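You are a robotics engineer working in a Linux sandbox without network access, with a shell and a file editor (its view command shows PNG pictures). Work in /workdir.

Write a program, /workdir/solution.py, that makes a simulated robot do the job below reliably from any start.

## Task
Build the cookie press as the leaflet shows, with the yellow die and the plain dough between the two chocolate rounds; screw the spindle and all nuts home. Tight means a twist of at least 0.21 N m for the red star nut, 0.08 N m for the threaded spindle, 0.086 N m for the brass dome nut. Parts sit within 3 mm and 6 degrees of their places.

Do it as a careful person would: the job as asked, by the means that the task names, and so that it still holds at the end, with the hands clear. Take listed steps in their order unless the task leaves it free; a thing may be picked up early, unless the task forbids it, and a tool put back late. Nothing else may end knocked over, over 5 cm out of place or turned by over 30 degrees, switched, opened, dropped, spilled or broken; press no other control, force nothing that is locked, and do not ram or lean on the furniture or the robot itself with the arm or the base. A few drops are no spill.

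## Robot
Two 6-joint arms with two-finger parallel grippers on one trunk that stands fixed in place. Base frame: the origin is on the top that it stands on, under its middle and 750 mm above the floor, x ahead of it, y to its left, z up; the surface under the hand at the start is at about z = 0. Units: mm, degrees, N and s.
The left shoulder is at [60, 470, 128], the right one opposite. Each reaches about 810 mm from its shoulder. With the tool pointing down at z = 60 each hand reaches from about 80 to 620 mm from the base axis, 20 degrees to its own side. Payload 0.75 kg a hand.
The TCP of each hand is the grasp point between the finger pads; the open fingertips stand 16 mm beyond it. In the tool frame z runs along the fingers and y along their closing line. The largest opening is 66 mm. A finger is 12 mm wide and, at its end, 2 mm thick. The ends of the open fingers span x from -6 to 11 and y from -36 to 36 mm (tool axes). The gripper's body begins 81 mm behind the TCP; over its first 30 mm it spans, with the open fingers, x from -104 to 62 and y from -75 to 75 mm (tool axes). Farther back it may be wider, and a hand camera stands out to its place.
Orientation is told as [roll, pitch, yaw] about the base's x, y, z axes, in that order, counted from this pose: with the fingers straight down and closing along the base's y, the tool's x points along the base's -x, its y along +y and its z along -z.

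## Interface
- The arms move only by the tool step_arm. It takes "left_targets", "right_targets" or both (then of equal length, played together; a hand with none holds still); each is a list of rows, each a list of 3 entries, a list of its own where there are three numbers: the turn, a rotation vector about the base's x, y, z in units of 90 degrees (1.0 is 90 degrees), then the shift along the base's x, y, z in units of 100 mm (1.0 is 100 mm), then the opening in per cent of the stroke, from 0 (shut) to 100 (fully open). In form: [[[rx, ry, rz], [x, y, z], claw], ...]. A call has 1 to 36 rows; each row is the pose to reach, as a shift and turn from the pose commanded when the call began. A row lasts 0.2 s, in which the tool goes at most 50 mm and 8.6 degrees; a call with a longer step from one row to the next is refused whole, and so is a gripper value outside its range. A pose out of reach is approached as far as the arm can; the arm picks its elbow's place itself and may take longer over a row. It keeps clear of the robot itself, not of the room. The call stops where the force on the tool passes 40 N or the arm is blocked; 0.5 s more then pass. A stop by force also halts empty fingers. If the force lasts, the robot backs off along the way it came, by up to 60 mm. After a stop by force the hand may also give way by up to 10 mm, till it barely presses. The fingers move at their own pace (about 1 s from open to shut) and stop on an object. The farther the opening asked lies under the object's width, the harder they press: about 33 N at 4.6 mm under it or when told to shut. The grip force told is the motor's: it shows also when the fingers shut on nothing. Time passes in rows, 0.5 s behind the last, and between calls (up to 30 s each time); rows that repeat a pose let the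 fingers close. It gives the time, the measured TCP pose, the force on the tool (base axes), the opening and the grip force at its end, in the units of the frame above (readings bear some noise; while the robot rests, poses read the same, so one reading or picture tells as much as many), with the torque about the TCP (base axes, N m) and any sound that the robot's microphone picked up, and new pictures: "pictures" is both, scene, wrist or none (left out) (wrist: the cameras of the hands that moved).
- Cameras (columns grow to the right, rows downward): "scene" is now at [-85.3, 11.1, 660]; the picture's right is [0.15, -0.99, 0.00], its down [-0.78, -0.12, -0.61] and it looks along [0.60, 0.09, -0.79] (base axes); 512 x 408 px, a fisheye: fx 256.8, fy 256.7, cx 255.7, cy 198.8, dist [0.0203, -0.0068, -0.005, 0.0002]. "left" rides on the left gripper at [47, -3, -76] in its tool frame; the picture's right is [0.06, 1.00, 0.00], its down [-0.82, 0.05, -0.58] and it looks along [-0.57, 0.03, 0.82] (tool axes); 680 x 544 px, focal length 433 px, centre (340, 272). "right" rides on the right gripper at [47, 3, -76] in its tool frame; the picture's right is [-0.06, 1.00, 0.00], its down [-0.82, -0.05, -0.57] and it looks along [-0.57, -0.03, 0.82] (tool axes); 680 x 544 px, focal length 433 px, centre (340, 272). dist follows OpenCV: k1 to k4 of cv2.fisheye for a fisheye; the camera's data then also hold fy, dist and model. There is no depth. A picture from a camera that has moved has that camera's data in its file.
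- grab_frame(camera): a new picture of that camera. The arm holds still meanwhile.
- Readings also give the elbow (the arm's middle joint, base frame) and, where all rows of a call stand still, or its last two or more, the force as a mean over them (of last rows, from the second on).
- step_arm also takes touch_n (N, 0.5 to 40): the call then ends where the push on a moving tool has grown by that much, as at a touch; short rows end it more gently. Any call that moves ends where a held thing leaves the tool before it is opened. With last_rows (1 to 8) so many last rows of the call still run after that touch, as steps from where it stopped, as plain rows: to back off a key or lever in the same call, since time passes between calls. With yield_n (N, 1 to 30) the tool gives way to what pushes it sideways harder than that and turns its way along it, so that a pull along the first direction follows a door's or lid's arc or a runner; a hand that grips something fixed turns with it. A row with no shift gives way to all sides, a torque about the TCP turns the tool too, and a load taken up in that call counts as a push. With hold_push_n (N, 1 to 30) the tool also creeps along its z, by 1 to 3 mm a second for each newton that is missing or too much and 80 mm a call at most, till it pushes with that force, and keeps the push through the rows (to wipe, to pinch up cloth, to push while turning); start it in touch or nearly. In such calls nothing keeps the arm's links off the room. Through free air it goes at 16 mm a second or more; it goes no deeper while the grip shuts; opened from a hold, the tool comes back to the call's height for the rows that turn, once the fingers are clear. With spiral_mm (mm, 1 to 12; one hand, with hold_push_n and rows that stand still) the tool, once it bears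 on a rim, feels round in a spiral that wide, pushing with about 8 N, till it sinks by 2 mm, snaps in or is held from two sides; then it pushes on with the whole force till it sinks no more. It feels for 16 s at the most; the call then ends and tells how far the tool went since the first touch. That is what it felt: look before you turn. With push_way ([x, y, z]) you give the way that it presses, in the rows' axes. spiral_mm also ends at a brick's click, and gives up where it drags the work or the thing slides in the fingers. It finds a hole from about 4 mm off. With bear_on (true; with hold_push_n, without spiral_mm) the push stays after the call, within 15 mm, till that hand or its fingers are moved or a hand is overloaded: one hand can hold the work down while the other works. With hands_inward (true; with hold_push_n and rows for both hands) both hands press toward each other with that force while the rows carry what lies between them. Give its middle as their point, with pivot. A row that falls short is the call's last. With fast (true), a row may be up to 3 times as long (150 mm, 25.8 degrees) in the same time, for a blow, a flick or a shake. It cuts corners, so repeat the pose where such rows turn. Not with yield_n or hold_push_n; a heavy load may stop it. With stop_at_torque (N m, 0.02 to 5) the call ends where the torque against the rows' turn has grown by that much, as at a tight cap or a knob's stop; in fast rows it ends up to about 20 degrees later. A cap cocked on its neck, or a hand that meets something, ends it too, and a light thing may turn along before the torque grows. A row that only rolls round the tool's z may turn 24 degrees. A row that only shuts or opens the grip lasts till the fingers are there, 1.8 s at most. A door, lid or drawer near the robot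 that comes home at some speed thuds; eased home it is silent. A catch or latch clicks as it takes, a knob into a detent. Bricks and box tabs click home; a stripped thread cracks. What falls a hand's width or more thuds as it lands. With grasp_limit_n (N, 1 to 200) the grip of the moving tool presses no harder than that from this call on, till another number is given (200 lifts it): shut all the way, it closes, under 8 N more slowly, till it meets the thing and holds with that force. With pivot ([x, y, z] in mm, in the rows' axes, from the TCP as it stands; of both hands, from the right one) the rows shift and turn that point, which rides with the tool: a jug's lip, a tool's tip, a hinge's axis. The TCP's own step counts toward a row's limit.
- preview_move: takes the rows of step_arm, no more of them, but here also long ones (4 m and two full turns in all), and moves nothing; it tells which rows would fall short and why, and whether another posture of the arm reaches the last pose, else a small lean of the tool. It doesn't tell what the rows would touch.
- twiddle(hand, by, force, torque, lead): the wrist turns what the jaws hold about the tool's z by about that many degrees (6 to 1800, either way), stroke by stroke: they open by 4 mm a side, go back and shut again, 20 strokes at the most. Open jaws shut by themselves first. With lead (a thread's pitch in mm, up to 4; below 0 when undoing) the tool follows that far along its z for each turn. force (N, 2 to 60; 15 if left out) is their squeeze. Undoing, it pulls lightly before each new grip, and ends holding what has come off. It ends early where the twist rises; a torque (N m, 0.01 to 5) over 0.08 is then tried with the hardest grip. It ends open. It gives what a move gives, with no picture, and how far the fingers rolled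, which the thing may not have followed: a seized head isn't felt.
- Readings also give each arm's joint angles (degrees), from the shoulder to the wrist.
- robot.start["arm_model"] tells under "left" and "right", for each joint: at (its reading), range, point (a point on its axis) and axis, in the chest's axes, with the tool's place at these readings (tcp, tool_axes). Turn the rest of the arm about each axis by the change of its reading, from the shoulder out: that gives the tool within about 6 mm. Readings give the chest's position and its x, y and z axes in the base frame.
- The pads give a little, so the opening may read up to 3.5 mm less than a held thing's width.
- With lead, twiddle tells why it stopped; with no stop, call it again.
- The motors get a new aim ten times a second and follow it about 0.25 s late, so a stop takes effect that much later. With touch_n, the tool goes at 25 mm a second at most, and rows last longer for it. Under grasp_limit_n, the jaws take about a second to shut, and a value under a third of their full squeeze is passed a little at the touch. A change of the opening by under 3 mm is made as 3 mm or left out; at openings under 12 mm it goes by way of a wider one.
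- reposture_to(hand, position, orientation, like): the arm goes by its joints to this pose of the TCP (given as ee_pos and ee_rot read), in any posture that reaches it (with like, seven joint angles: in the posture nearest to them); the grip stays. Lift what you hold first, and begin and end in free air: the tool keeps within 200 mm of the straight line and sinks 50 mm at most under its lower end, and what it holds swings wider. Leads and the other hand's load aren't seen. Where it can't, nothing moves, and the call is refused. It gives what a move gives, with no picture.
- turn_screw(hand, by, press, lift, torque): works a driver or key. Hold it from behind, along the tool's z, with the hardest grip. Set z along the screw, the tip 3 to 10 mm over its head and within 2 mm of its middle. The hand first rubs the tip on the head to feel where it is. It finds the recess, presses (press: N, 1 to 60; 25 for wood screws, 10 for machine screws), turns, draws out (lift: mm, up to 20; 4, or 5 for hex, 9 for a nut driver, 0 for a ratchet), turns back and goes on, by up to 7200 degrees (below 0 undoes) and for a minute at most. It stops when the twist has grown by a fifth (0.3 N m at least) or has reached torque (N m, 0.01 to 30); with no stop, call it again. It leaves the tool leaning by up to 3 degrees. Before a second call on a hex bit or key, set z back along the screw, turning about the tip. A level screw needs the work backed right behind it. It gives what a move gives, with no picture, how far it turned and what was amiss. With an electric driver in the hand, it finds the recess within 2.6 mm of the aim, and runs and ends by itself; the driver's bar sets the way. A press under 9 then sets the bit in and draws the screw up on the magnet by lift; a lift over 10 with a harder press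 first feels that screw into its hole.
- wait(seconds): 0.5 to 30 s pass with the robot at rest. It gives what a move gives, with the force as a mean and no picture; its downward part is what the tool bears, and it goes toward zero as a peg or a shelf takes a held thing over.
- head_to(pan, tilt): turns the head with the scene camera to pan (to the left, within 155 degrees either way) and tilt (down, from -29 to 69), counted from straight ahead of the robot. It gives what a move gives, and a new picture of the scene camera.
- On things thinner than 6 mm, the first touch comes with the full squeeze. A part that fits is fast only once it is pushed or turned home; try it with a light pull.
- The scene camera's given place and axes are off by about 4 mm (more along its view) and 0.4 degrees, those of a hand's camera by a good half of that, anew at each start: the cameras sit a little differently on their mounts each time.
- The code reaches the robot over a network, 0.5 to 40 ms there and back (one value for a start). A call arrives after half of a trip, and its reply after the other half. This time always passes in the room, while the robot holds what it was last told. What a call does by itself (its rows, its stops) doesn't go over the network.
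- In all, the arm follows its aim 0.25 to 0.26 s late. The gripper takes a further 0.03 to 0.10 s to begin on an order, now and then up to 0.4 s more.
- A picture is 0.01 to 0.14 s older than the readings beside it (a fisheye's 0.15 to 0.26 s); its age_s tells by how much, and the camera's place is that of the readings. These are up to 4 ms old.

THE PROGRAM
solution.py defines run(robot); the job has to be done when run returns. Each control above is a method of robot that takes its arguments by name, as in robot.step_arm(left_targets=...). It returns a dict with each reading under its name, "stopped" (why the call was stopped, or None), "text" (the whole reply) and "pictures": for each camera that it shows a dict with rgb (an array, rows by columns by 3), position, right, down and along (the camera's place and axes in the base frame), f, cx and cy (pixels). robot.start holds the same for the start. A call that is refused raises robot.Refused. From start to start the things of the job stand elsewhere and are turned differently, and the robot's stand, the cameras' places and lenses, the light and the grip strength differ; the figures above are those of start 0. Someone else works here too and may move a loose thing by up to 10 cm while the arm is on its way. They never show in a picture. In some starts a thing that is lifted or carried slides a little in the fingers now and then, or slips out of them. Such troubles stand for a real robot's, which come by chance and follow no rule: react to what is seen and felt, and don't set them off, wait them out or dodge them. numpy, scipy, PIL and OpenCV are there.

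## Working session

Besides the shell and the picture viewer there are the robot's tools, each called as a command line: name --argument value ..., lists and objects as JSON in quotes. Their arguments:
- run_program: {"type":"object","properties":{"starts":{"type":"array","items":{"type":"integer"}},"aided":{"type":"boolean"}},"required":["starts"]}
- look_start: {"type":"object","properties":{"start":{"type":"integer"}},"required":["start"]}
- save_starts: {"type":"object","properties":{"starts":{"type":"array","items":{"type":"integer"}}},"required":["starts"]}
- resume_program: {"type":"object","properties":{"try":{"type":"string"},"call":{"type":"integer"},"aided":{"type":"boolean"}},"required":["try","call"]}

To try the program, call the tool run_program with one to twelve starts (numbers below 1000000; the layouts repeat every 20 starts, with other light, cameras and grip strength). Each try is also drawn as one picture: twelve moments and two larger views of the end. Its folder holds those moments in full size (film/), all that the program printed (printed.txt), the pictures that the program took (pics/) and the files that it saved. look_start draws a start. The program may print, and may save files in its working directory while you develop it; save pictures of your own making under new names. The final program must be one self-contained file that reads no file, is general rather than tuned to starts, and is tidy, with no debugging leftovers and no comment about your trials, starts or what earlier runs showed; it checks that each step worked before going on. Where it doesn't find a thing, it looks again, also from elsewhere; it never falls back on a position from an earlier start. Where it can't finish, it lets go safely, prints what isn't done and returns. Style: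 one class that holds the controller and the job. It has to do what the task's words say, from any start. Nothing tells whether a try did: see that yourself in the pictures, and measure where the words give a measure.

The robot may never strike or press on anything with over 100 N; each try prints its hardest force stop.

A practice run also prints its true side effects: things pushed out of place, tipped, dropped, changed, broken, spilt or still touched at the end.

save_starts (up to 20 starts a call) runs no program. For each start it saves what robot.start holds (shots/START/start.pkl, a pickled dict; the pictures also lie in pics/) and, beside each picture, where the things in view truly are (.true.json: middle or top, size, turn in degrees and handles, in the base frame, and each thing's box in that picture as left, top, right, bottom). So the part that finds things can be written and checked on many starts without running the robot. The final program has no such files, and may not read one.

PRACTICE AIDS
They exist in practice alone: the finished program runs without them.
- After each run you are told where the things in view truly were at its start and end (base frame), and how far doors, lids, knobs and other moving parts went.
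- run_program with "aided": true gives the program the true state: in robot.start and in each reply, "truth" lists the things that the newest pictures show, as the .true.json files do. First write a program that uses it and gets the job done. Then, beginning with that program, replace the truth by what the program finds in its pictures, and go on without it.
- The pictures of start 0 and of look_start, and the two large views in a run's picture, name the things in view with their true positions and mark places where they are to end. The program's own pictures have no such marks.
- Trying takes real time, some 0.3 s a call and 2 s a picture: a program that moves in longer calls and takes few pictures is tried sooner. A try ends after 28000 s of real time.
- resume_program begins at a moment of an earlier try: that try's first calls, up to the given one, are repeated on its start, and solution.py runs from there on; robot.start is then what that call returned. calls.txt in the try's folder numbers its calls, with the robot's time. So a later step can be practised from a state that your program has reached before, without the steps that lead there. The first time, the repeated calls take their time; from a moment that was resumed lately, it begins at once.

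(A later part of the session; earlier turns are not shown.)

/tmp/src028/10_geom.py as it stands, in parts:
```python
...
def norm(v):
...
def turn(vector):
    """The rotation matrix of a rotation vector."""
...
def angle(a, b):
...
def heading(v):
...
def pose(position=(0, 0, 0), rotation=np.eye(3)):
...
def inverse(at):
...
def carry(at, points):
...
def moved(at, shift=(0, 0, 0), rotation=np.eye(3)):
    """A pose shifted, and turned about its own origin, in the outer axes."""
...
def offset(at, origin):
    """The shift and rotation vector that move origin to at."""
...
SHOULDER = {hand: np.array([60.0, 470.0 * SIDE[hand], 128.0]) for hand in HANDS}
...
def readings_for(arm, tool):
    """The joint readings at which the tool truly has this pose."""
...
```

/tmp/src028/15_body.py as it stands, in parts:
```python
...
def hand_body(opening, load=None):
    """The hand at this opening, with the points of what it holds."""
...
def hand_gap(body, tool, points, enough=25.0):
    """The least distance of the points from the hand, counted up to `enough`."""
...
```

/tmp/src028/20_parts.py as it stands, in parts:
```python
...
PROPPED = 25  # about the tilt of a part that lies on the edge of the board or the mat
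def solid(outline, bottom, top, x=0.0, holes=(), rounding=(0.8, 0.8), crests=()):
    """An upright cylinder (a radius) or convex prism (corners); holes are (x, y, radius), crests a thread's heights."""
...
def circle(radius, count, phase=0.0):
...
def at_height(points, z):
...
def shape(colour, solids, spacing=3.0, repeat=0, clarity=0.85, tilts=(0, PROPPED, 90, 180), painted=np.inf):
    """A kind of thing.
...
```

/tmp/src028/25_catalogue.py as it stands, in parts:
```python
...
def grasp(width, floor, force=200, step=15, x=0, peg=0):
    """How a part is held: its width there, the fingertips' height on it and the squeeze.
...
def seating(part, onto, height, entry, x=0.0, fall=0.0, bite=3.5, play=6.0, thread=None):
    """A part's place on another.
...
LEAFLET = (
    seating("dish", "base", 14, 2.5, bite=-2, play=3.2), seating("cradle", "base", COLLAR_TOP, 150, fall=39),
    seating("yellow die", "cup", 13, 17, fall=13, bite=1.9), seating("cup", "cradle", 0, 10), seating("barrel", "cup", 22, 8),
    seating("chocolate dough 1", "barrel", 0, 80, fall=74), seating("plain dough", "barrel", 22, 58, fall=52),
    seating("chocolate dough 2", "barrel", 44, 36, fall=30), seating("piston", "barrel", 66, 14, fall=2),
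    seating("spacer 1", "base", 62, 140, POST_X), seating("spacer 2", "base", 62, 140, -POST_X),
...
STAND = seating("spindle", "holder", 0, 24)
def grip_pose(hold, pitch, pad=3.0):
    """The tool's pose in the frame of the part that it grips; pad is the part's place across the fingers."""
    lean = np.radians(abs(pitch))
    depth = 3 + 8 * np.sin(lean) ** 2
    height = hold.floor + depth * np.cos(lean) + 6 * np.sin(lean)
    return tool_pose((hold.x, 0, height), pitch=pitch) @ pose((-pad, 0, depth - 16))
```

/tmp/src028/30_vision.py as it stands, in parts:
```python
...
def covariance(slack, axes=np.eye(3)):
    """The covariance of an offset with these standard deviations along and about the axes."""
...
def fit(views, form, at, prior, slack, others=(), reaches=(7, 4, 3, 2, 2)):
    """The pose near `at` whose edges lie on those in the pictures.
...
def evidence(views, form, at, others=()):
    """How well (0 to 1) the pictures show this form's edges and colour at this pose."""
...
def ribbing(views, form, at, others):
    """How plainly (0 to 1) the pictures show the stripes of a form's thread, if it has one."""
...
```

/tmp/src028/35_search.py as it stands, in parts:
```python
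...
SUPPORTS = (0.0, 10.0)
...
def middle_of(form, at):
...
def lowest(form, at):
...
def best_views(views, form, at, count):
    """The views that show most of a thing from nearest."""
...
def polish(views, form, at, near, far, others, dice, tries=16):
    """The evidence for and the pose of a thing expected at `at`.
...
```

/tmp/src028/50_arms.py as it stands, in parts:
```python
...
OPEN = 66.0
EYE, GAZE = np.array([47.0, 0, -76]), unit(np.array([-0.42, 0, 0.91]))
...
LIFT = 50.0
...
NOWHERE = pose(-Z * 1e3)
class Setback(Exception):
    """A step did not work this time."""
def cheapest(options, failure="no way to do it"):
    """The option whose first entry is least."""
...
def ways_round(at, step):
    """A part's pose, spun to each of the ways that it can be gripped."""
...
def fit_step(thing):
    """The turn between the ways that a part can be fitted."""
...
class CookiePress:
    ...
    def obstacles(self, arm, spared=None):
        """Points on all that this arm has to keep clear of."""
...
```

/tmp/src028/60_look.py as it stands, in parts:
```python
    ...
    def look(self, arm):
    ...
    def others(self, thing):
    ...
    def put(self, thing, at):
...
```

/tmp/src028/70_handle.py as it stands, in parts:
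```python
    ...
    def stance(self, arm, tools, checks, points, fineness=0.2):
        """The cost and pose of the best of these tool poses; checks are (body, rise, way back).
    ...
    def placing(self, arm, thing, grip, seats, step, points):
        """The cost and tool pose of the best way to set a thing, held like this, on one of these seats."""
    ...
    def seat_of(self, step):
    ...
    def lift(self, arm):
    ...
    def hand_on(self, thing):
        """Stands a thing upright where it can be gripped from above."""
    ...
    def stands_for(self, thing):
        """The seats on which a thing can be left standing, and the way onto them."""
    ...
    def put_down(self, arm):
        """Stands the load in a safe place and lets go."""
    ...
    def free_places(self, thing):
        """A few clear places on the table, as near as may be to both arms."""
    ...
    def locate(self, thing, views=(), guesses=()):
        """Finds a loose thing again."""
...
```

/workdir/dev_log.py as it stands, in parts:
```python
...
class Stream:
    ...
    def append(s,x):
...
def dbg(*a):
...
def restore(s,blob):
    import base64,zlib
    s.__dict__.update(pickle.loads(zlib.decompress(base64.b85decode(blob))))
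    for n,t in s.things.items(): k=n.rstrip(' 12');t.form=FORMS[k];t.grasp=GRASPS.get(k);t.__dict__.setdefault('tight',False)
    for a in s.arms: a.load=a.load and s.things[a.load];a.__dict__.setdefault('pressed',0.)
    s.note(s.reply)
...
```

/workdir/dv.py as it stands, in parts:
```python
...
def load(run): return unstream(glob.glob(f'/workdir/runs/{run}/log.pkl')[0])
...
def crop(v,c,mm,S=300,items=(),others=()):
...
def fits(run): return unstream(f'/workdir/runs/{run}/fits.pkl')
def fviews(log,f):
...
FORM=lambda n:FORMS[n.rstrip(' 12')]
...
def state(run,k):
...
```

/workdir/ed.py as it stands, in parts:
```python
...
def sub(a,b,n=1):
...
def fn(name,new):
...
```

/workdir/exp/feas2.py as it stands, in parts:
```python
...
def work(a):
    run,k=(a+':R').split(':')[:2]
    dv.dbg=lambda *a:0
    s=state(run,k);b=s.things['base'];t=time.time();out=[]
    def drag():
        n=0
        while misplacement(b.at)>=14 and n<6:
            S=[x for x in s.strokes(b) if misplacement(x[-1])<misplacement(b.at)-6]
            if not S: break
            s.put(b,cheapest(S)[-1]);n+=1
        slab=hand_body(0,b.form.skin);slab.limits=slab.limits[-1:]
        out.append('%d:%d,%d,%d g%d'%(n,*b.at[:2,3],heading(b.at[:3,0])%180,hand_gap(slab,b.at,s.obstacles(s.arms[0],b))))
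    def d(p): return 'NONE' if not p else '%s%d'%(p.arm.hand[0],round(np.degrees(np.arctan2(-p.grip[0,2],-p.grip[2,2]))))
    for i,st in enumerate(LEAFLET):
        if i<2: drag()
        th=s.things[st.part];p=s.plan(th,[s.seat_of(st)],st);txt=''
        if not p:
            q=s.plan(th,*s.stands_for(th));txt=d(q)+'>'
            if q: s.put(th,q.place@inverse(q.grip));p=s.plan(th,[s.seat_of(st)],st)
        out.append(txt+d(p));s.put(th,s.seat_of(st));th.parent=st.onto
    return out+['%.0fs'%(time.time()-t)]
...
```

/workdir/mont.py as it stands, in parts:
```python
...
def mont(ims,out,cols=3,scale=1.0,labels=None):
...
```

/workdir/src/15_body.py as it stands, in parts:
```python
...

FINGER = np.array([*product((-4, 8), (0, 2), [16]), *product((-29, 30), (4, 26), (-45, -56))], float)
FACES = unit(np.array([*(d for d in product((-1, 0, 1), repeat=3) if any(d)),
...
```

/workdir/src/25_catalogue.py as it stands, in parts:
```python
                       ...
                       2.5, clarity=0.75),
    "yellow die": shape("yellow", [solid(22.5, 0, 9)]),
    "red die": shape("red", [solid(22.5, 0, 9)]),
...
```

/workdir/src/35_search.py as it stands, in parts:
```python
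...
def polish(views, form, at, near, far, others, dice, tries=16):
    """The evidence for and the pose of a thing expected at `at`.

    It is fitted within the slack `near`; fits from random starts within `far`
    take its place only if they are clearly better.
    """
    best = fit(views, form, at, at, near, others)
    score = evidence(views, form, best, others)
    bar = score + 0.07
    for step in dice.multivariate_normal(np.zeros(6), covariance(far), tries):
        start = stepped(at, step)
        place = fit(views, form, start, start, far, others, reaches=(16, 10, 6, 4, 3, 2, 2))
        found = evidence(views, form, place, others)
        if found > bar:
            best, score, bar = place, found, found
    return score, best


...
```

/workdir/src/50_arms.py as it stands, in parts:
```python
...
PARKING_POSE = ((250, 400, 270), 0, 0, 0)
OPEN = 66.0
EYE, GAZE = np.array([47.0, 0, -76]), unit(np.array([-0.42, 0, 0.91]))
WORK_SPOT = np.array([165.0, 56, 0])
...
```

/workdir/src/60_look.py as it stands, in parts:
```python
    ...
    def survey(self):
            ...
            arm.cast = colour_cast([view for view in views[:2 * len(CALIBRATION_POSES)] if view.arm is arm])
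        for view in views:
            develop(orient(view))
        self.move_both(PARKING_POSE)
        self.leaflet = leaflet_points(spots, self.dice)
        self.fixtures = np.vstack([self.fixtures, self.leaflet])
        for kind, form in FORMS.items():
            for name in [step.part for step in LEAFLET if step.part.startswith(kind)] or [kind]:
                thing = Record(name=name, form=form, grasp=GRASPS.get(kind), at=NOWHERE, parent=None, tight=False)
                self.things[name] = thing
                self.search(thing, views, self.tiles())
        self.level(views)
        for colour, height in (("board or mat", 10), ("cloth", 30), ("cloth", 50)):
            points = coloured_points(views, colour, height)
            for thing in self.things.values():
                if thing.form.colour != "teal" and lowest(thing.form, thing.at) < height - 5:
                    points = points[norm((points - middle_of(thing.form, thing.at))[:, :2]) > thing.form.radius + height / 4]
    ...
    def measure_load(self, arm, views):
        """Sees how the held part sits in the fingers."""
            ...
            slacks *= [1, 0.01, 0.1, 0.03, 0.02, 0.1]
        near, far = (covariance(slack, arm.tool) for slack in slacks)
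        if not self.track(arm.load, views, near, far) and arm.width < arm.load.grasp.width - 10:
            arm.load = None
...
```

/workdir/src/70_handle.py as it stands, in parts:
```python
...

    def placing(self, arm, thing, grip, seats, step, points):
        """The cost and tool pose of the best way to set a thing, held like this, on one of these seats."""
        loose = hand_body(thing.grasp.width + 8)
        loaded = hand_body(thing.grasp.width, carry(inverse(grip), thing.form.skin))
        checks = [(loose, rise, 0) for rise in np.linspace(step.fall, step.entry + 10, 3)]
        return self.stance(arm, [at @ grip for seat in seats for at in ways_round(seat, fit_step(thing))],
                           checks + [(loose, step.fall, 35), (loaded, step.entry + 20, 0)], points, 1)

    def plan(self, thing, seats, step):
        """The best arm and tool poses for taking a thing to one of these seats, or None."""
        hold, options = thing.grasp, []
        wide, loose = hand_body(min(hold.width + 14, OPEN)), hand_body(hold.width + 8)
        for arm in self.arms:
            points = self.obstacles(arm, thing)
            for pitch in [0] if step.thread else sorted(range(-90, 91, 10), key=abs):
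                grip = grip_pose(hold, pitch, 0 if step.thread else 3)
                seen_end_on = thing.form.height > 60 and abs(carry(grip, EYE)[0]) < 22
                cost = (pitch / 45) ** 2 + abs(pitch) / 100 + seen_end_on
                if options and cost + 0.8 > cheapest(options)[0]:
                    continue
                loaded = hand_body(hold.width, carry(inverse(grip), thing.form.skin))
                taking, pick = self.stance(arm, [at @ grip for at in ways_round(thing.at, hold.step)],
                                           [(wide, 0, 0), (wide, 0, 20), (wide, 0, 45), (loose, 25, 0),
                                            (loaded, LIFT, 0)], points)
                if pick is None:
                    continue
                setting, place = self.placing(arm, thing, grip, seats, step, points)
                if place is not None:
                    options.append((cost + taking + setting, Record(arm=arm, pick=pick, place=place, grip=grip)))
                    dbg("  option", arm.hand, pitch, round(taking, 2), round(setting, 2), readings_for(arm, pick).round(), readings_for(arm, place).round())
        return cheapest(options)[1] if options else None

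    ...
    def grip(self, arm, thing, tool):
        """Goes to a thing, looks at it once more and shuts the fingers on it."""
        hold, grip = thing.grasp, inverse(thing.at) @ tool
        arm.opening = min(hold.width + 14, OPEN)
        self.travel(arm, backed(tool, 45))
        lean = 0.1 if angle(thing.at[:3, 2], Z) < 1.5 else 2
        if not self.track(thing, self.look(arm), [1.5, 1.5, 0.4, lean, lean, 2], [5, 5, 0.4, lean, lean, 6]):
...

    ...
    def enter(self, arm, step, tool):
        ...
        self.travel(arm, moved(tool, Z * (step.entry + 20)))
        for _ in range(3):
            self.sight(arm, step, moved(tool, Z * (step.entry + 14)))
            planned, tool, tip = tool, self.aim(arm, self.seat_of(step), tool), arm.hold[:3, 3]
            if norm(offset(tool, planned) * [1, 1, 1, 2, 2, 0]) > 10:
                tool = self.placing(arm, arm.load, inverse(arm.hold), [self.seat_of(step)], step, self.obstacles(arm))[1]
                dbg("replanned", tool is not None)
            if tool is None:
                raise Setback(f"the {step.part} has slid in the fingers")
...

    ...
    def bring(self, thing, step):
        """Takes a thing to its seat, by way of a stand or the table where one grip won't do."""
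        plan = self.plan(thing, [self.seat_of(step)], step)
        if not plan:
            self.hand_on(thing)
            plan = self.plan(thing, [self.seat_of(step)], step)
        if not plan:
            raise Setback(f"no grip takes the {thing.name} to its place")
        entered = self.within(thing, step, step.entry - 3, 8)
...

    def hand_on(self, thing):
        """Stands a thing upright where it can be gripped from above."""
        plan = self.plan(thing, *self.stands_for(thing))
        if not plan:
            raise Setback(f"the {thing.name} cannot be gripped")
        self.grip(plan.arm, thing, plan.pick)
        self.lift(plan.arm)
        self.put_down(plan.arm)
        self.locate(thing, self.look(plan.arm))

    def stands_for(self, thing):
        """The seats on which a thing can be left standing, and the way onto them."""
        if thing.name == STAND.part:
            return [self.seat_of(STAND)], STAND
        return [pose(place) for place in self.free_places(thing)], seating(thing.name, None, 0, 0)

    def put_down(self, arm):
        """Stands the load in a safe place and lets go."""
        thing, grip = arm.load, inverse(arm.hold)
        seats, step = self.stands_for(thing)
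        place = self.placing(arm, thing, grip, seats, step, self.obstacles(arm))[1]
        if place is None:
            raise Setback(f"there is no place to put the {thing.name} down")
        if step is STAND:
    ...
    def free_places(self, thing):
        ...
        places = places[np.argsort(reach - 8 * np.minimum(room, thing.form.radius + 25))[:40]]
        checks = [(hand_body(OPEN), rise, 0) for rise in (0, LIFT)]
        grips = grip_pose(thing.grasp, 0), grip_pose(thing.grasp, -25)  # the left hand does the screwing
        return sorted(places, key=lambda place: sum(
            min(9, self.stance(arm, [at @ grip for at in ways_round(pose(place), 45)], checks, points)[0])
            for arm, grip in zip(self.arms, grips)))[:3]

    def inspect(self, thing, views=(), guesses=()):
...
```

View /workdir/v/a.png

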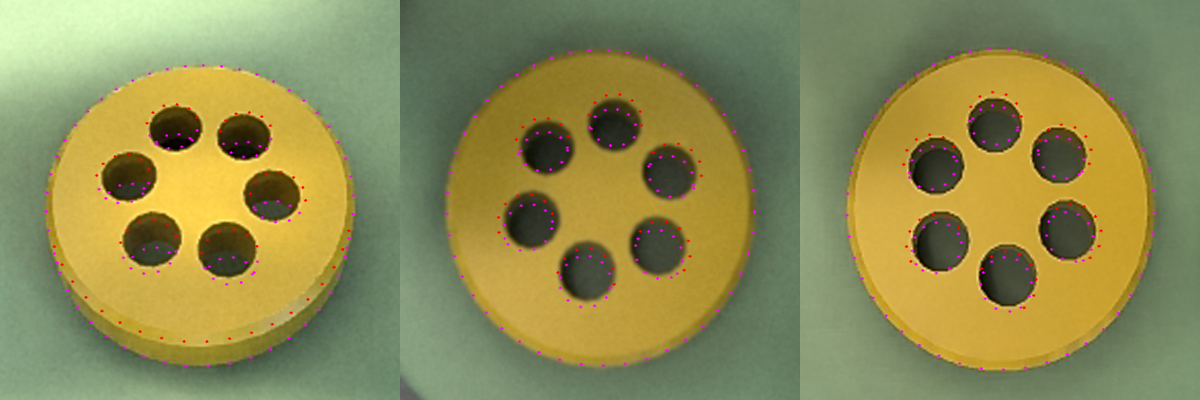

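```bash
cd /workdir; cat > /tmp/e.py <<'EOF'
from ed import *
sub('''"yellow die": shape("yellow", [solid(22.5, 0, 9)]),''','''"yellow die": shape("yellow", [solid(22.5, 0, 9, holes=at_height(circle(10.8, 6), 3.9), rounding=(0.6, 0.6))],
                        repeat=60),''')
fn('covariance','''def covariance(slack, axes=np.eye(3), lever=np.zeros(3)):
    """The covariance of an offset at a lever's end, with these standard deviations along and about the axes."""
    both = np.kron(np.eye(2), axes)
    both[:3, 3:] = np.radians(np.cross(axes.T, lever)).T
    return slack if np.ndim(slack) == 2 else both @ np.diag(np.square(slack)) @ both.T
''')
sub('''        near, far = (covariance(slack, arm.tool) for slack in slacks)
''','''        lever = arm.load.at[:3, 3] - carry(arm.tool, Z * 13)
        near, far = (covariance(slack, arm.tool[:3, :3], lever) for slack in slacks)
''')
EOF
./py /tmp/e.py; cat > /tmp/a.py <<'EOF'
from dv import *
ims=[];L=[]
for run in ('028_start11','028_start12','028_start26','028_start36'):
    log=load(run);F=[f for f in fits(run) if f[1]=='spindle' and len(f[6])==1]
    if run[-2:]=='26': F=F[1:]
    for f in F[:2]:
        v=fviews(log,f)[0];ims.append(crop(v,middle_of(FORM('spindle'),f[3]),100,350,[(FORM('spindle'),f[3])]));L.append(f'{run[-2:]} {f[0]} {f[4]:.2f} t{angle(f[3][:3,2],Z):.0f}')
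        ims.append(crop(v,middle_of(FORM('spindle'),f[3]),100,350));L.append('')
mont(ims,'v/a.png',4,labels=L)
EOF
./py /tmp/a.py
```

```text
(no output)
```

View /workdir/v/a.png

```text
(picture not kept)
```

```bash
cd /workdir; cat > /tmp/e.py <<'EOF'
from ed import *
fn('at_rest','''def laid(form, place, way, tilt):
    """The pose of a thing that rests with its middle over a place, its top tilted toward a heading."""
    at = pose(place, turn(Z * way) @ turn(Y * tilt)) @ pose(-Z * form.height / 2)
    return moved(at, Z * (place[2] - lowest(form, at)))


def resting_tilt(form, at):
    """The tilt nearest to a thing's at which it can rest on the level."""
    return min(set(form.tilts) - {PROPPED}, key=lambda tilt: abs(tilt - angle(at[:3, 2], Z)))


def at_rest(views, form, at, others):
    """The evidence for and the pose of a loose thing that lies near `at`; it is level unless seen to lean."""
    views = best_views(views, form, at, 5)
    leaning = fit(views, form, at, at, [5, 5, 3, 8, 8, 8], others)
    tilt, depth = resting_tilt(form, leaning), lowest(form, leaning)
    place = np.r_[middle_of(form, leaning)[:2], min(SUPPORTS, key=lambda height: abs(height - depth))]
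    level = laid(form, place, heading(leaning[:3, 2] if 0 < tilt < 180 else leaning[:3, 0]), tilt)
    level = fit(views, form, level, level, [5, 5, 0.7, 0.05, 0.05, 8], others)
    scores = evidence(views, form, level, others), evidence(views, form, leaning, others) * (depth > -4)
    score, at = (scores[1], leaning) if scores[1] > scores[0] + 0.05 else (scores[0], level)
    return score * (0.3 + 0.7 * ribbing(views, form, at, others)), at
''')
fn('grasp','''def grasps(width, floor, force=200, step=15, spot=(0, 0), peg=0):
    """How a part is held: its width there, the fingertips' height on it and the squeeze.

    There is one for a wide and one for a narrow opening of the fingers.  step is the turn between
    the ways to hold it, spot is where it is held, and peg the height of the peg that it is kept on.
    """
    return [Record(width=width, opening=min(width + gap, OPEN), floor=floor, force=force, soft=force < 7, step=step,
                   spot=spot, peg=peg) for gap in (14, 7)]
''')
import re
s=open('src/25_catalogue.py').read()
s=re.sub(r'GRASPS = \{.*?\}\n','''# A second kind of grasp only serves to set a hemmed-in part aside.
GRASPS = {
    "base": grasps(18, 37), "dish": grasps(58, 8), "yellow die": grasps(45, 4.8), "cup": grasps(56, 15),
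    "cradle": grasps(58, 1.8, step=180, spot=(8, 0)) + grasps(5.5, 1.8, step=180, spot=(0, 26)),
    "barrel": grasps(45, 55, force=15), "piston": grasps(14, 13), "spacer": grasps(18, 88, peg=35),
    "chocolate dough": grasps(36, 11, force=3.5), "plain dough": grasps(36, 11, force=3.5),
    "bridge": grasps(32, 2.5, step=180) + grasps(26, 15.2), "star nut": grasps(28, 5, step=60),
    "spindle": grasps(27, 49, step=45), "hand grip": grasps(58, 2), "dome nut": grasps(25, 3)}
''',s,flags=re.S);open('src/25_catalogue.py','w').write(s)
sub('(hold.x, 0, height)','(*hold.spot, height)')
sub('OPEN = 66.0\n','')
sub('FINGER = np.array(','OPEN = 66.0\nFINGER = np.array(')
sub('''                thing = Record(name=name, form=form, grasp=GRASPS.get(kind), at=NOWHERE, parent=None, tight=False)
''','''                holds = GRASPS.get(kind, [None])
                thing = Record(name=name, form=form, grasps=holds, grasp=holds[0], at=NOWHERE, parent=None, tight=False)
''')
fn('placing','''    def placing(self, arm, thing, grip, seats, step, points):
        """The cost and tool pose of the best way to set a thing, held like this, on one of these seats."""
        loose = hand_body(thing.grasp.width + 8)
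        loaded = hand_body(thing.grasp.width, carry(inverse(grip), thing.form.skin))
        spin, above = (fit_step(thing), step.entry + 20) if step.onto else (10, 6)
        checks = [(loose, rise, 0) for rise in np.linspace(step.fall, step.entry + 10, 3)]
        return self.stance(arm, [at @ grip for seat in seats for at in ways_round(seat, spin)],
                           checks + [(loose, step.fall, 35), (loaded, above, 0)], points, 1)
''')
fn('plan','''    def plan(self, thing, seats, step):
        """Chooses a thing's grasp; tells the best arm and tool poses for taking it to one of these seats, or None."""
        for hold in thing.grasps[:2] if step.onto else thing.grasps:
            thing.grasp, best = hold, (np.inf, None)
            wide, loose = hand_body(hold.opening), hand_body(hold.width + 8)
            pitches = [0] if step.thread else sorted(range(-90, 91, 10), key=abs)
            for (arm, points), pitch in product([(arm, self.obstacles(arm, thing)) for arm in self.arms], pitches):
                grip = grip_pose(hold, pitch, 0 if step.thread else 3)
                seen_end_on = thing.form.height > 60 and abs(carry(grip, EYE)[0]) < 22
                cost = (pitch / 45) ** 2 + abs(pitch) / 100 + seen_end_on
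                if cost + 0.8 > best[0]:
                    continue
                loaded = hand_body(hold.width, carry(inverse(grip), thing.form.skin))
                checks = [(wide, 0, 0), (wide, 0, 20), (wide, 0, 45), (loose, 25, 0), (loaded, LIFT, 0)]
                taking, pick = self.stance(arm, [at @ grip for at in ways_round(thing.at, hold.step)], checks, points)
                if pick is not None:
                    setting, place = self.placing(arm, thing, grip, seats, step, points)
                    best = cheapest([best, (cost + taking + setting, Record(arm=arm, pick=pick, place=place))])
                    dbg("  option", arm.hand, hold.opening, pitch, round(taking, 2), round(setting, 2), readings_for(arm, pick).round(), place is not None and readings_for(arm, place).round())
            if best[1]:
                return best[1]
        return None
''')
sub('''        hold, grip = thing.grasp, inverse(thing.at) @ tool
        arm.opening = min(hold.width + 14, OPEN)
''','''        arm.opening, grip = thing.grasp.opening, inverse(thing.at) @ tool
''')
sub('lean = 0.1 if angle(thing.at[:3, 2], Z) < 1.5 else 2','lean = 0.1 if abs(angle(thing.at[:3, 2], Z) - resting_tilt(thing.form, thing.at)) < 1.5 else 2')
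sub('''        plan = self.plan(thing, [self.seat_of(step)], step)
        if not plan:
            self.hand_on(thing)
            plan = self.plan(thing, [self.seat_of(step)], step)
        if not plan:
''','''        for _ in range(3):
            plan = self.plan(thing, [self.seat_of(step)], step)
            if plan:
                break
            self.hand_on(thing)
        else:
''')
fn('hand_on','''    def hand_on(self, thing):
        """Sets a thing aside where it can be gripped better."""
        plan = next(filter(None, (self.plan(thing, *stands) for stands in self.stands_for(thing))), None)
        if not plan:
            raise Setback(f"the {thing.name} cannot be gripped")
        self.grip(plan.arm, thing, plan.pick)
        self.lift(plan.arm)
        self.put_down(plan.arm)
        self.locate(thing, self.look(plan.arm))
''')
fn('stands_for','''    def stands_for(self, thing):
        """Seats on which a thing can be left, and the way onto them: upright, or else lying ready for the left hand."""
        form, places, on_table = thing.form, self.free_places(thing), seating(thing.name, None, 0, 0)
        yield ([self.seat_of(STAND)], STAND) if thing.name == STAND.part else (list(map(pose, places)), on_table)
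        if form.height > 60:
            yield [laid(form, place, heading(SHOULDER["left"] - place), max(form.tilts[:2])) for place in places], on_table
''')
sub('''        seats, step = self.stands_for(thing)
        place = self.placing(arm, thing, grip, seats, step, self.obstacles(arm))[1]
        if place is None:
''','''        for seats, step in self.stands_for(thing):
            place = self.placing(arm, thing, grip, seats, step, self.obstacles(arm))[1]
            if place is not None:
                break
        else:
''')
sub('''        checks = [(hand_body(OPEN), rise, 0) for rise in (0, LIFT)]
        grips = grip_pose(thing.grasp, 0), grip_pose(thing.grasp, -25)  # the left hand does the screwing
        return sorted(places, key=lambda place: sum(
            min(9, self.stance(arm, [at @ grip for at in ways_round(pose(place), 45)], checks, points)[0])
            for arm, grip in zip(self.arms, grips)))[:3]
''','''        costs = np.zeros(len(places))
        for arm, pitch in zip(self.arms, (0, -25)):  # the left hand does the screwing
            grip = grip_pose(thing.grasps[0], pitch)
            checks = [(hand_body(OPEN), 0, 0), (hand_body(OPEN), LIFT, 0),
                      (hand_body(OPEN, carry(inverse(grip), thing.form.skin)), 9, 0)]
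            costs += [min(9, self.stance(arm, [at @ grip for at in ways_round(pose(place), 45)], checks, points)[0])
                      for place in places]
        return places[np.argsort(costs)[:3]]
''')
EOF
./py /tmp/e.py
sed -i "s/t.grasp=GRASPS.get(k)/t.grasps=GRASPS.get(k,[None]);t.grasp=t.grasps[0]/" dv.py dev_log.py
cat > exp/chain.py <<'EOF'
import dv
from dv import *
dv.dbg=lambda *a:0
def chain_plan(s,th,st):
    txt=''
    def d(p): g=inverse(th.at)@p.pick;return '%s%d/%d'%(p.arm.hand[0],round(angle(g[:3,2],-Z)),th.grasp.opening)
    for _ in range(3):
        p=s.plan(th,[s.seat_of(st)],st)
        if p: return txt+d(p)
        q=next(filter(None,(s.plan(th,*x) for x in s.stands_for(th))),None)
        if not q: break
        txt+=d(q);s.put(th,q.place@inverse(q.pick)@th.at);txt+='>(%d,%d,t%d)>'%(*th.at[:2,3],angle(th.at[:3,2],Z))
    return txt+'NONE'
EOF
cat > /tmp/a.py <<'EOF'
from exp.chain import *
for run,k in (('028_start10',1),('028_start17',14)):
    s=state(run,'end');t=time.time();print(run,chain_plan(s,s.things[LEAFLET[k].part],LEAFLET[k]),time.time()-t)
# in-hand fits with the lever
dice=np.random.default_rng(0)
for run in sorted(glob.glob('runs/028_*')):
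    run=run[5:];log=load(run)
    for name in ('spindle','spacer 1','barrel'):
        F=[f for f in fits(run) if f[1]==name and len(f[6])==1 and f[3][2,3]>35][:1]
        for f in F:
            V=fviews(log,f);tool=V[0].tool;lever=f[2][:3,3]-carry(tool,Z*13)
            near,far=(covariance(x,tool[:3,:3],lever) for x in np.array([[1, 0.5, 0.7, 0.7, 1.5, 1], [4, 0.7, 4, 1, 7, 2]]))
            sc,a=polish(V,FORM(name),f[2],near,far,[(FORM(k),a) for k,a in f[5].items() if k!=name],dice)
            print(run,name,f[0],round(f[4],2),round(sc,2),offset(a,f[3]).round(1))
EOF
./py /tmp/a.py; grep -B3 "SETBACK.*left the tool" runs/02[3-8]_*/log.txt | cut -c6-130 | grep -v "^$" | grep -v ODD
```

```text
028_start10 l0/19>(365,75,t0)>l0/66 3.9337234497070312
028_start17 l70/34>(463,287,t0)>l0/41 1.845545768737793
028_start11 spindle 1000 0.68 0.62 [-1.6 -1.9  1.3 -0.5  0.3 -0.2]
028_start11 spacer 1 470 0.64 0.62 [ 0.3 -0.1 -0.  -0.1 -0.4 -0.1]
028_start11 barrel 258 0.76 0.76 [ 0.  0. -0.  0. -0.  0.]
028_start12 spindle 1096 0.63 0.61 [ 0.1  0.1  0.2 -0.1 -0.6 -0.1]
028_start12 spacer 1 536 0.7 0.71 [ 0.4 -0.7 -0.2 -0.2 -0.2 -0.1]
028_start12 barrel 294 0.69 0.69 [ 0.  -0.  -0.  -0.1  0.   0. ]
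028_start13 spindle 1086 0.63 0.64 [-1.   0.5  0.6  0.4  0.4 -2.3]
028_start13 spacer 1 518 0.64 0.6 [-0.4  0.  -0.1  0.   0.4  0.2]
028_start13 barrel 299 0.78 0.78 [-0.  0. -0.  0.  0. -0.]
028_start17 spacer 1 467 0.6 0.61 [-0.7 -0.4 -2.6  1.3  1.4 -2.5]
028_start17 barrel 250 0.68 0.73 [ 0.1  0.4  0.2 -0.5  0.2  1. ]
028_start26 spindle 1119 0.41 0.41 [ 0.4  0.2 -0.2 -0.1 -0.   0.1]
028_start26 spacer 1 530 0.56 0.52 [ 0.3  0.1 -0.1  0.1 -0.4 -0.1]
028_start26 barrel 321 0.69 0.68 [ 0.1  0.  -0.   0.  -0.2  0.2]
028_start28 spindle 1073 0.57 0.57 [-0.1 -0.3 -0.1 -0.5  0.   0. ]
028_start28 spacer 1 527 0.65 0.65 [ 0.  -0.   0.1 -0.  -0.  -0. ]
028_start28 barrel 316 0.77 0.77 [-0.  -0.   0.1  0.   0.1 -0.2]
028_start36 spindle 1053 0.58 0.54 [-0.2 -0.5 -0.5 -1.4  1.1  2. ]
028_start36 spacer 1 493 0.66 0.67 [ 0.5 -0.  -0.   0.  -0.5 -0.2]
028_start36 barrel 299 0.72 0.72 [ 0.  -0.  -0.  -0.  -0.   0.1]
023_start7/log.txt-[92 186s] fit dish 0.7 [ 0.08  0.16  0.07 -0.71  0.81  0.  ] [156.11  65.68  28.03]
023_start7/log.txt-[92 186s] travel right 10 2 [ 75.  31. -33.   0.  92.  41.]
023_start7/log.txt:[93 190s] SETBACK dish stopped in row 8 (right hand): the held thing left the tool; the commanded pose is 
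023_start7/log.txt-[2927 3857s]   feel [-0.64 -1.53 21.15 -1.36  0.09 -0.03] 11.9 [0.8, 2.9, -22.1] 26.9
023_start7/log.txt-[2927 3857s] travel left 18 3 [-56.  35. -16.  -2.  73.   3.]
023_start7/log.txt:[2928 3860s] SETBACK star nut 1 stopped in row 6 (left hand): the held thing left the tool; the commanded 
025_start1/log.txt-[630 1009s] STATE star nut 1 call 630
025_start1/log.txt-[632 1010s]   roll q6 -21 [115.9  51.4 199.8] [-0.2  0.1] [0.1, 3.6, 7.5] T -0.67 29.2 ([116.0, 48.0, 202.
025_start1/log.txt:[633 1012s] SETBACK star nut 1 stopped in row 1 (left hand): the held thing left the tool; the commanded p
025_start4/log.txt-[584 960s] STATE star nut 1 call 584
025_start4/log.txt-[586 962s]   roll q6 -25 [217.   90.5 197.6] [0.3 0.2] [-2.8, 7.3, 3.3] T -0.63 28.8 ([226.0, 86.0, 202.0]
025_start4/log.txt:[587 963s] SETBACK star nut 1 stopped in row 1 (left hand): the held thing left the tool; the commanded po
025_start4/log.txt-[606 995s] STATE star nut 1 call 606
025_start4/log.txt-[608 997s]   roll q6 -26 [217.8  90.1 198.5] [-0.1  0.1] [0.5, 0.1, 4.6] T -0.63 29.7 ([227.0, 87.0, 202.0
025_start4/log.txt:[609 998s] SETBACK star nut 1 stopped in row 1 (left hand): the held thing left the tool; the commanded po
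025_start4/log.txt-[629 1032s] STATE star nut 1 call 629
025_start4/log.txt-[631 1033s]   roll q6 -25 [218.2  90.5 200. ] [ 0.2 -0.1] [-1.6, 4.1, 4.4] T -0.67 29.1 ([227.0, 87.0, 202
025_start4/log.txt:[632 1034s] SETBACK star nut 1 stopped in row 1 (left hand): the held thing left the tool; the commanded p
025_start4/log.txt-[892 1330s] STATE star nut 2 call 892
025_start4/log.txt-[894 1331s]   roll q6 -40 [101.   42.  198.3] [ 0.3 -0.2] [-1.2, 8.5, 0.7] T -0.61 29.1 ([110.0, 38.0, 202
025_start4/log.txt:[895 1333s] SETBACK star nut 2 stopped in row 1 (left hand): the held thing left the tool; the commanded p
025_start9/log.txt-[588 997s]   settle [ 0.27  0.02 -0.51 -0.26  0.2  -0.21]
025_start9/log.txt-[589 999s] gripped spacer 2 16.3 32.9
025_start9/log.txt:[590 1001s] SETBACK spacer 2 stopped in row 5 (left hand): the held thing left the tool; the commanded pos
026_start24/log.txt-[112 223s] gripped dish 55.0 32.3
026_start24/log.txt-[113 224s] travel left 10 3 [-77.  19.   7.  -1.  62.  37.]
026_start24/log.txt:[114 229s] SETBACK dish stopped in row 8 (left hand): the held thing left the tool; the commanded pose is
026_start24/log.txt-[1113 1621s]   settle [-0.21  0.16 -0.4   0.05 -0.12  0.06]
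026_start24/log.txt-[1114 1622s] gripped spindle 26.0 32.9
026_start24/log.txt:[1115 1624s] SETBACK spindle stopped in row 5 (left hand): the held thing left the tool; the commanded po
026_start24/log.txt-[1132 1658s]   settle [ 0.12 -0.28 -0.59  0.15 -0.16  0.01]
026_start24/log.txt-[1133 1659s] gripped spindle 26.0 32.4
026_start24/log.txt:[1134 1661s] SETBACK spindle stopped in row 5 (left hand): the held thing left the tool; the commanded po
028_start17/log.txt-[523 850s] gripped spacer 2 16.0 22.7
028_start17/log.txt-[524 852s] travel left 18 2 [-68.  16. -41.   0. 104.   4.]
028_start17/log.txt:[525 853s] SETBACK spacer 2 stopped in row 1 (left hand): the held thing left the tool; the commanded pos
```

```bash
cd /workdir; cat > exp/rand.py <<'EOF'
# random displacements / falls: is there a chain of grips?
from exp.chain import *
import copy
RUNS=['028_start11','028_start12','028_start13','028_start26','028_start28','028_start36','027_start20','027_start25','027_start35','027_start29']
def work(job):
    k,fall,seed=job;r=np.random.default_rng(seed*100+k);run=RUNS[seed%len(RUNS)]
    s=state(run,k);st=LEAFLET[k];th=s.things[st.part];f=th.form;t=time.time()
    P=np.vstack([carry(a,g.skin) for g,a in s.others(th)]+[s.fixtures[s.fixtures[:,2]!=10]]);B=s.fixtures[s.fixtures[:,2]==10]
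    body=hand_body(0,f.skin);body.limits=body.limits[-1:]
    for _ in range(3000):
        d=turn(Z*r.uniform(0,360))@X*r.uniform(30,200 if fall else 100)
        at=laid(f,middle_of(f,th.at)*[1,1,0]+d,r.uniform(0,360),max(f.tilts[:2])) if fall else moved(th.at,d)
        at=moved(at,-Z*lowest(f,at))
        on=norm((B-middle_of(f,at))[:,:2]).min()<6
        if on: at=moved(at,Z*10.2)
        elif hand_gap(body,at,B-Z*3)<3: continue
        if hand_gap(body,at,P)>3 and at[0,3]<s.leaflet[:,0].min()+10: break
    s.put(th,at)
    return k,fall,'%s(%d,%d,h%d) '%(run[-2:],*middle_of(f,at)[:2],heading(at[:3,2]))+chain_plan(s,th,st)
from multiprocessing import Pool
J=[(k,fall,seed) for k,fall,n in eval(sys.argv[1]) for seed in range(n)]
R=Pool(2).map(work,J,1)
for key in dict.fromkeys(r[:2] for r in R):
    T=[r[2] for r in R if r[:2]==key]
    print(LEAFLET[key[0]].part,key[1],'moves',[t.count('>')//2 for t in T if 'NONE' not in t],[t for t in T if 'NONE' in t])
EOF
time ./py exp/rand.py "[(4,1,16),(9,1,16),(14,1,20),(1,0,20),(11,0,16)]+[(k,0,10) for k in (0,2,3,4,5,8,12,15,16)]"
```

```text
barrel 1 moves [0, 0, 0, 0, 0, 0, 0, 0, 0, 0, 0, 0, 0] ['26(379,-183,h-75) NONE', '35(480,-30,h-45) NONE', '26(455,48,h-86) NONE']
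spacer 1 1 moves [0, 0, 0, 0, 0, 0, 0] ['13(523,509,h-93) NONE', '26(299,343,h73) NONE', '28(498,132,h76) NONE', '20(369,533,h-162) NONE', '35(523,580,h16) NONE', '29(543,408,h-59) NONE', '13(443,569,h-17) NONE', '28(323,182,h53) NONE', '36(557,514,h-32) NONE']
spindle 1 moves [1, 1, 1, 1, 1, 1, 1, 2, 1, 1, 1, 1, 1, 1, 1, 1, 1] ['36(332,598,h-52) NONE', '26(437,381,h-64) NONE', '20(353,562,h85) NONE']
cradle 0 moves [0, 0, 1, 0, 1, 0, 0, 0, 0, 0, 0, 1, 0, 0, 0, 0, 0, 1, 0, 0] []
bridge 0 moves [0, 0, 0, 0, 0, 0, 0, 0, 0, 0, 0, 0, 0, 0, 0, 0] []
dish 0 moves [0, 0, 0, 0, 0, 0, 0, 0, 0, 0] []
yellow die 0 moves [0, 0, 0, 0, 0, 0, 0, 0, 0, 0] []
cup 0 moves [0, 0, 0, 0, 0, 0, 0, 0, 0, 0] []
barrel 0 moves [0, 0, 0, 0, 0, 0, 0, 0, 0, 0] []
chocolate dough 1 0 moves [0, 0, 0, 0, 0, 0, 0, 0, 0, 0] []
piston 0 moves [0, 0, 0, 0, 0, 0, 0, 0, 0, 0] []
star nut 1 0 moves [0, 0, 0, 0, 0, 0, 0, 0, 0, 0] []
hand grip 0 moves [0, 0, 0, 0, 0, 0, 0, 0, 0, 0] []
dome nut 0 moves [1, 1, 1, 1, 1, 1, 1, 1, 1, 1] []
real	1m55.773s
user	3m48.968s
sys	0m0.265s
```

```bash
cd /workdir && wc -l src/*.py && ls
```

```text
   210 src/10_geom.py
    92 src/15_body.py
    84 src/20_parts.py
    98 src/25_catalogue.py
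   256 src/30_vision.py
   170 src/35_search.py
   118 src/40_calib.py
   276 src/50_arms.py
   160 src/60_look.py
   318 src/70_handle.py
   206 src/80_job.py
     4 src/90_run.py
  1992 total
ba0.py
ba1.py
build.py
dev_log.py
dv.py
ed.py
exp
fake.py
lg.py
lint.py
lv
mk.py
mont.py
pics
plot.py
py
runs
shots
sm
solution.py
src
start0
v
```

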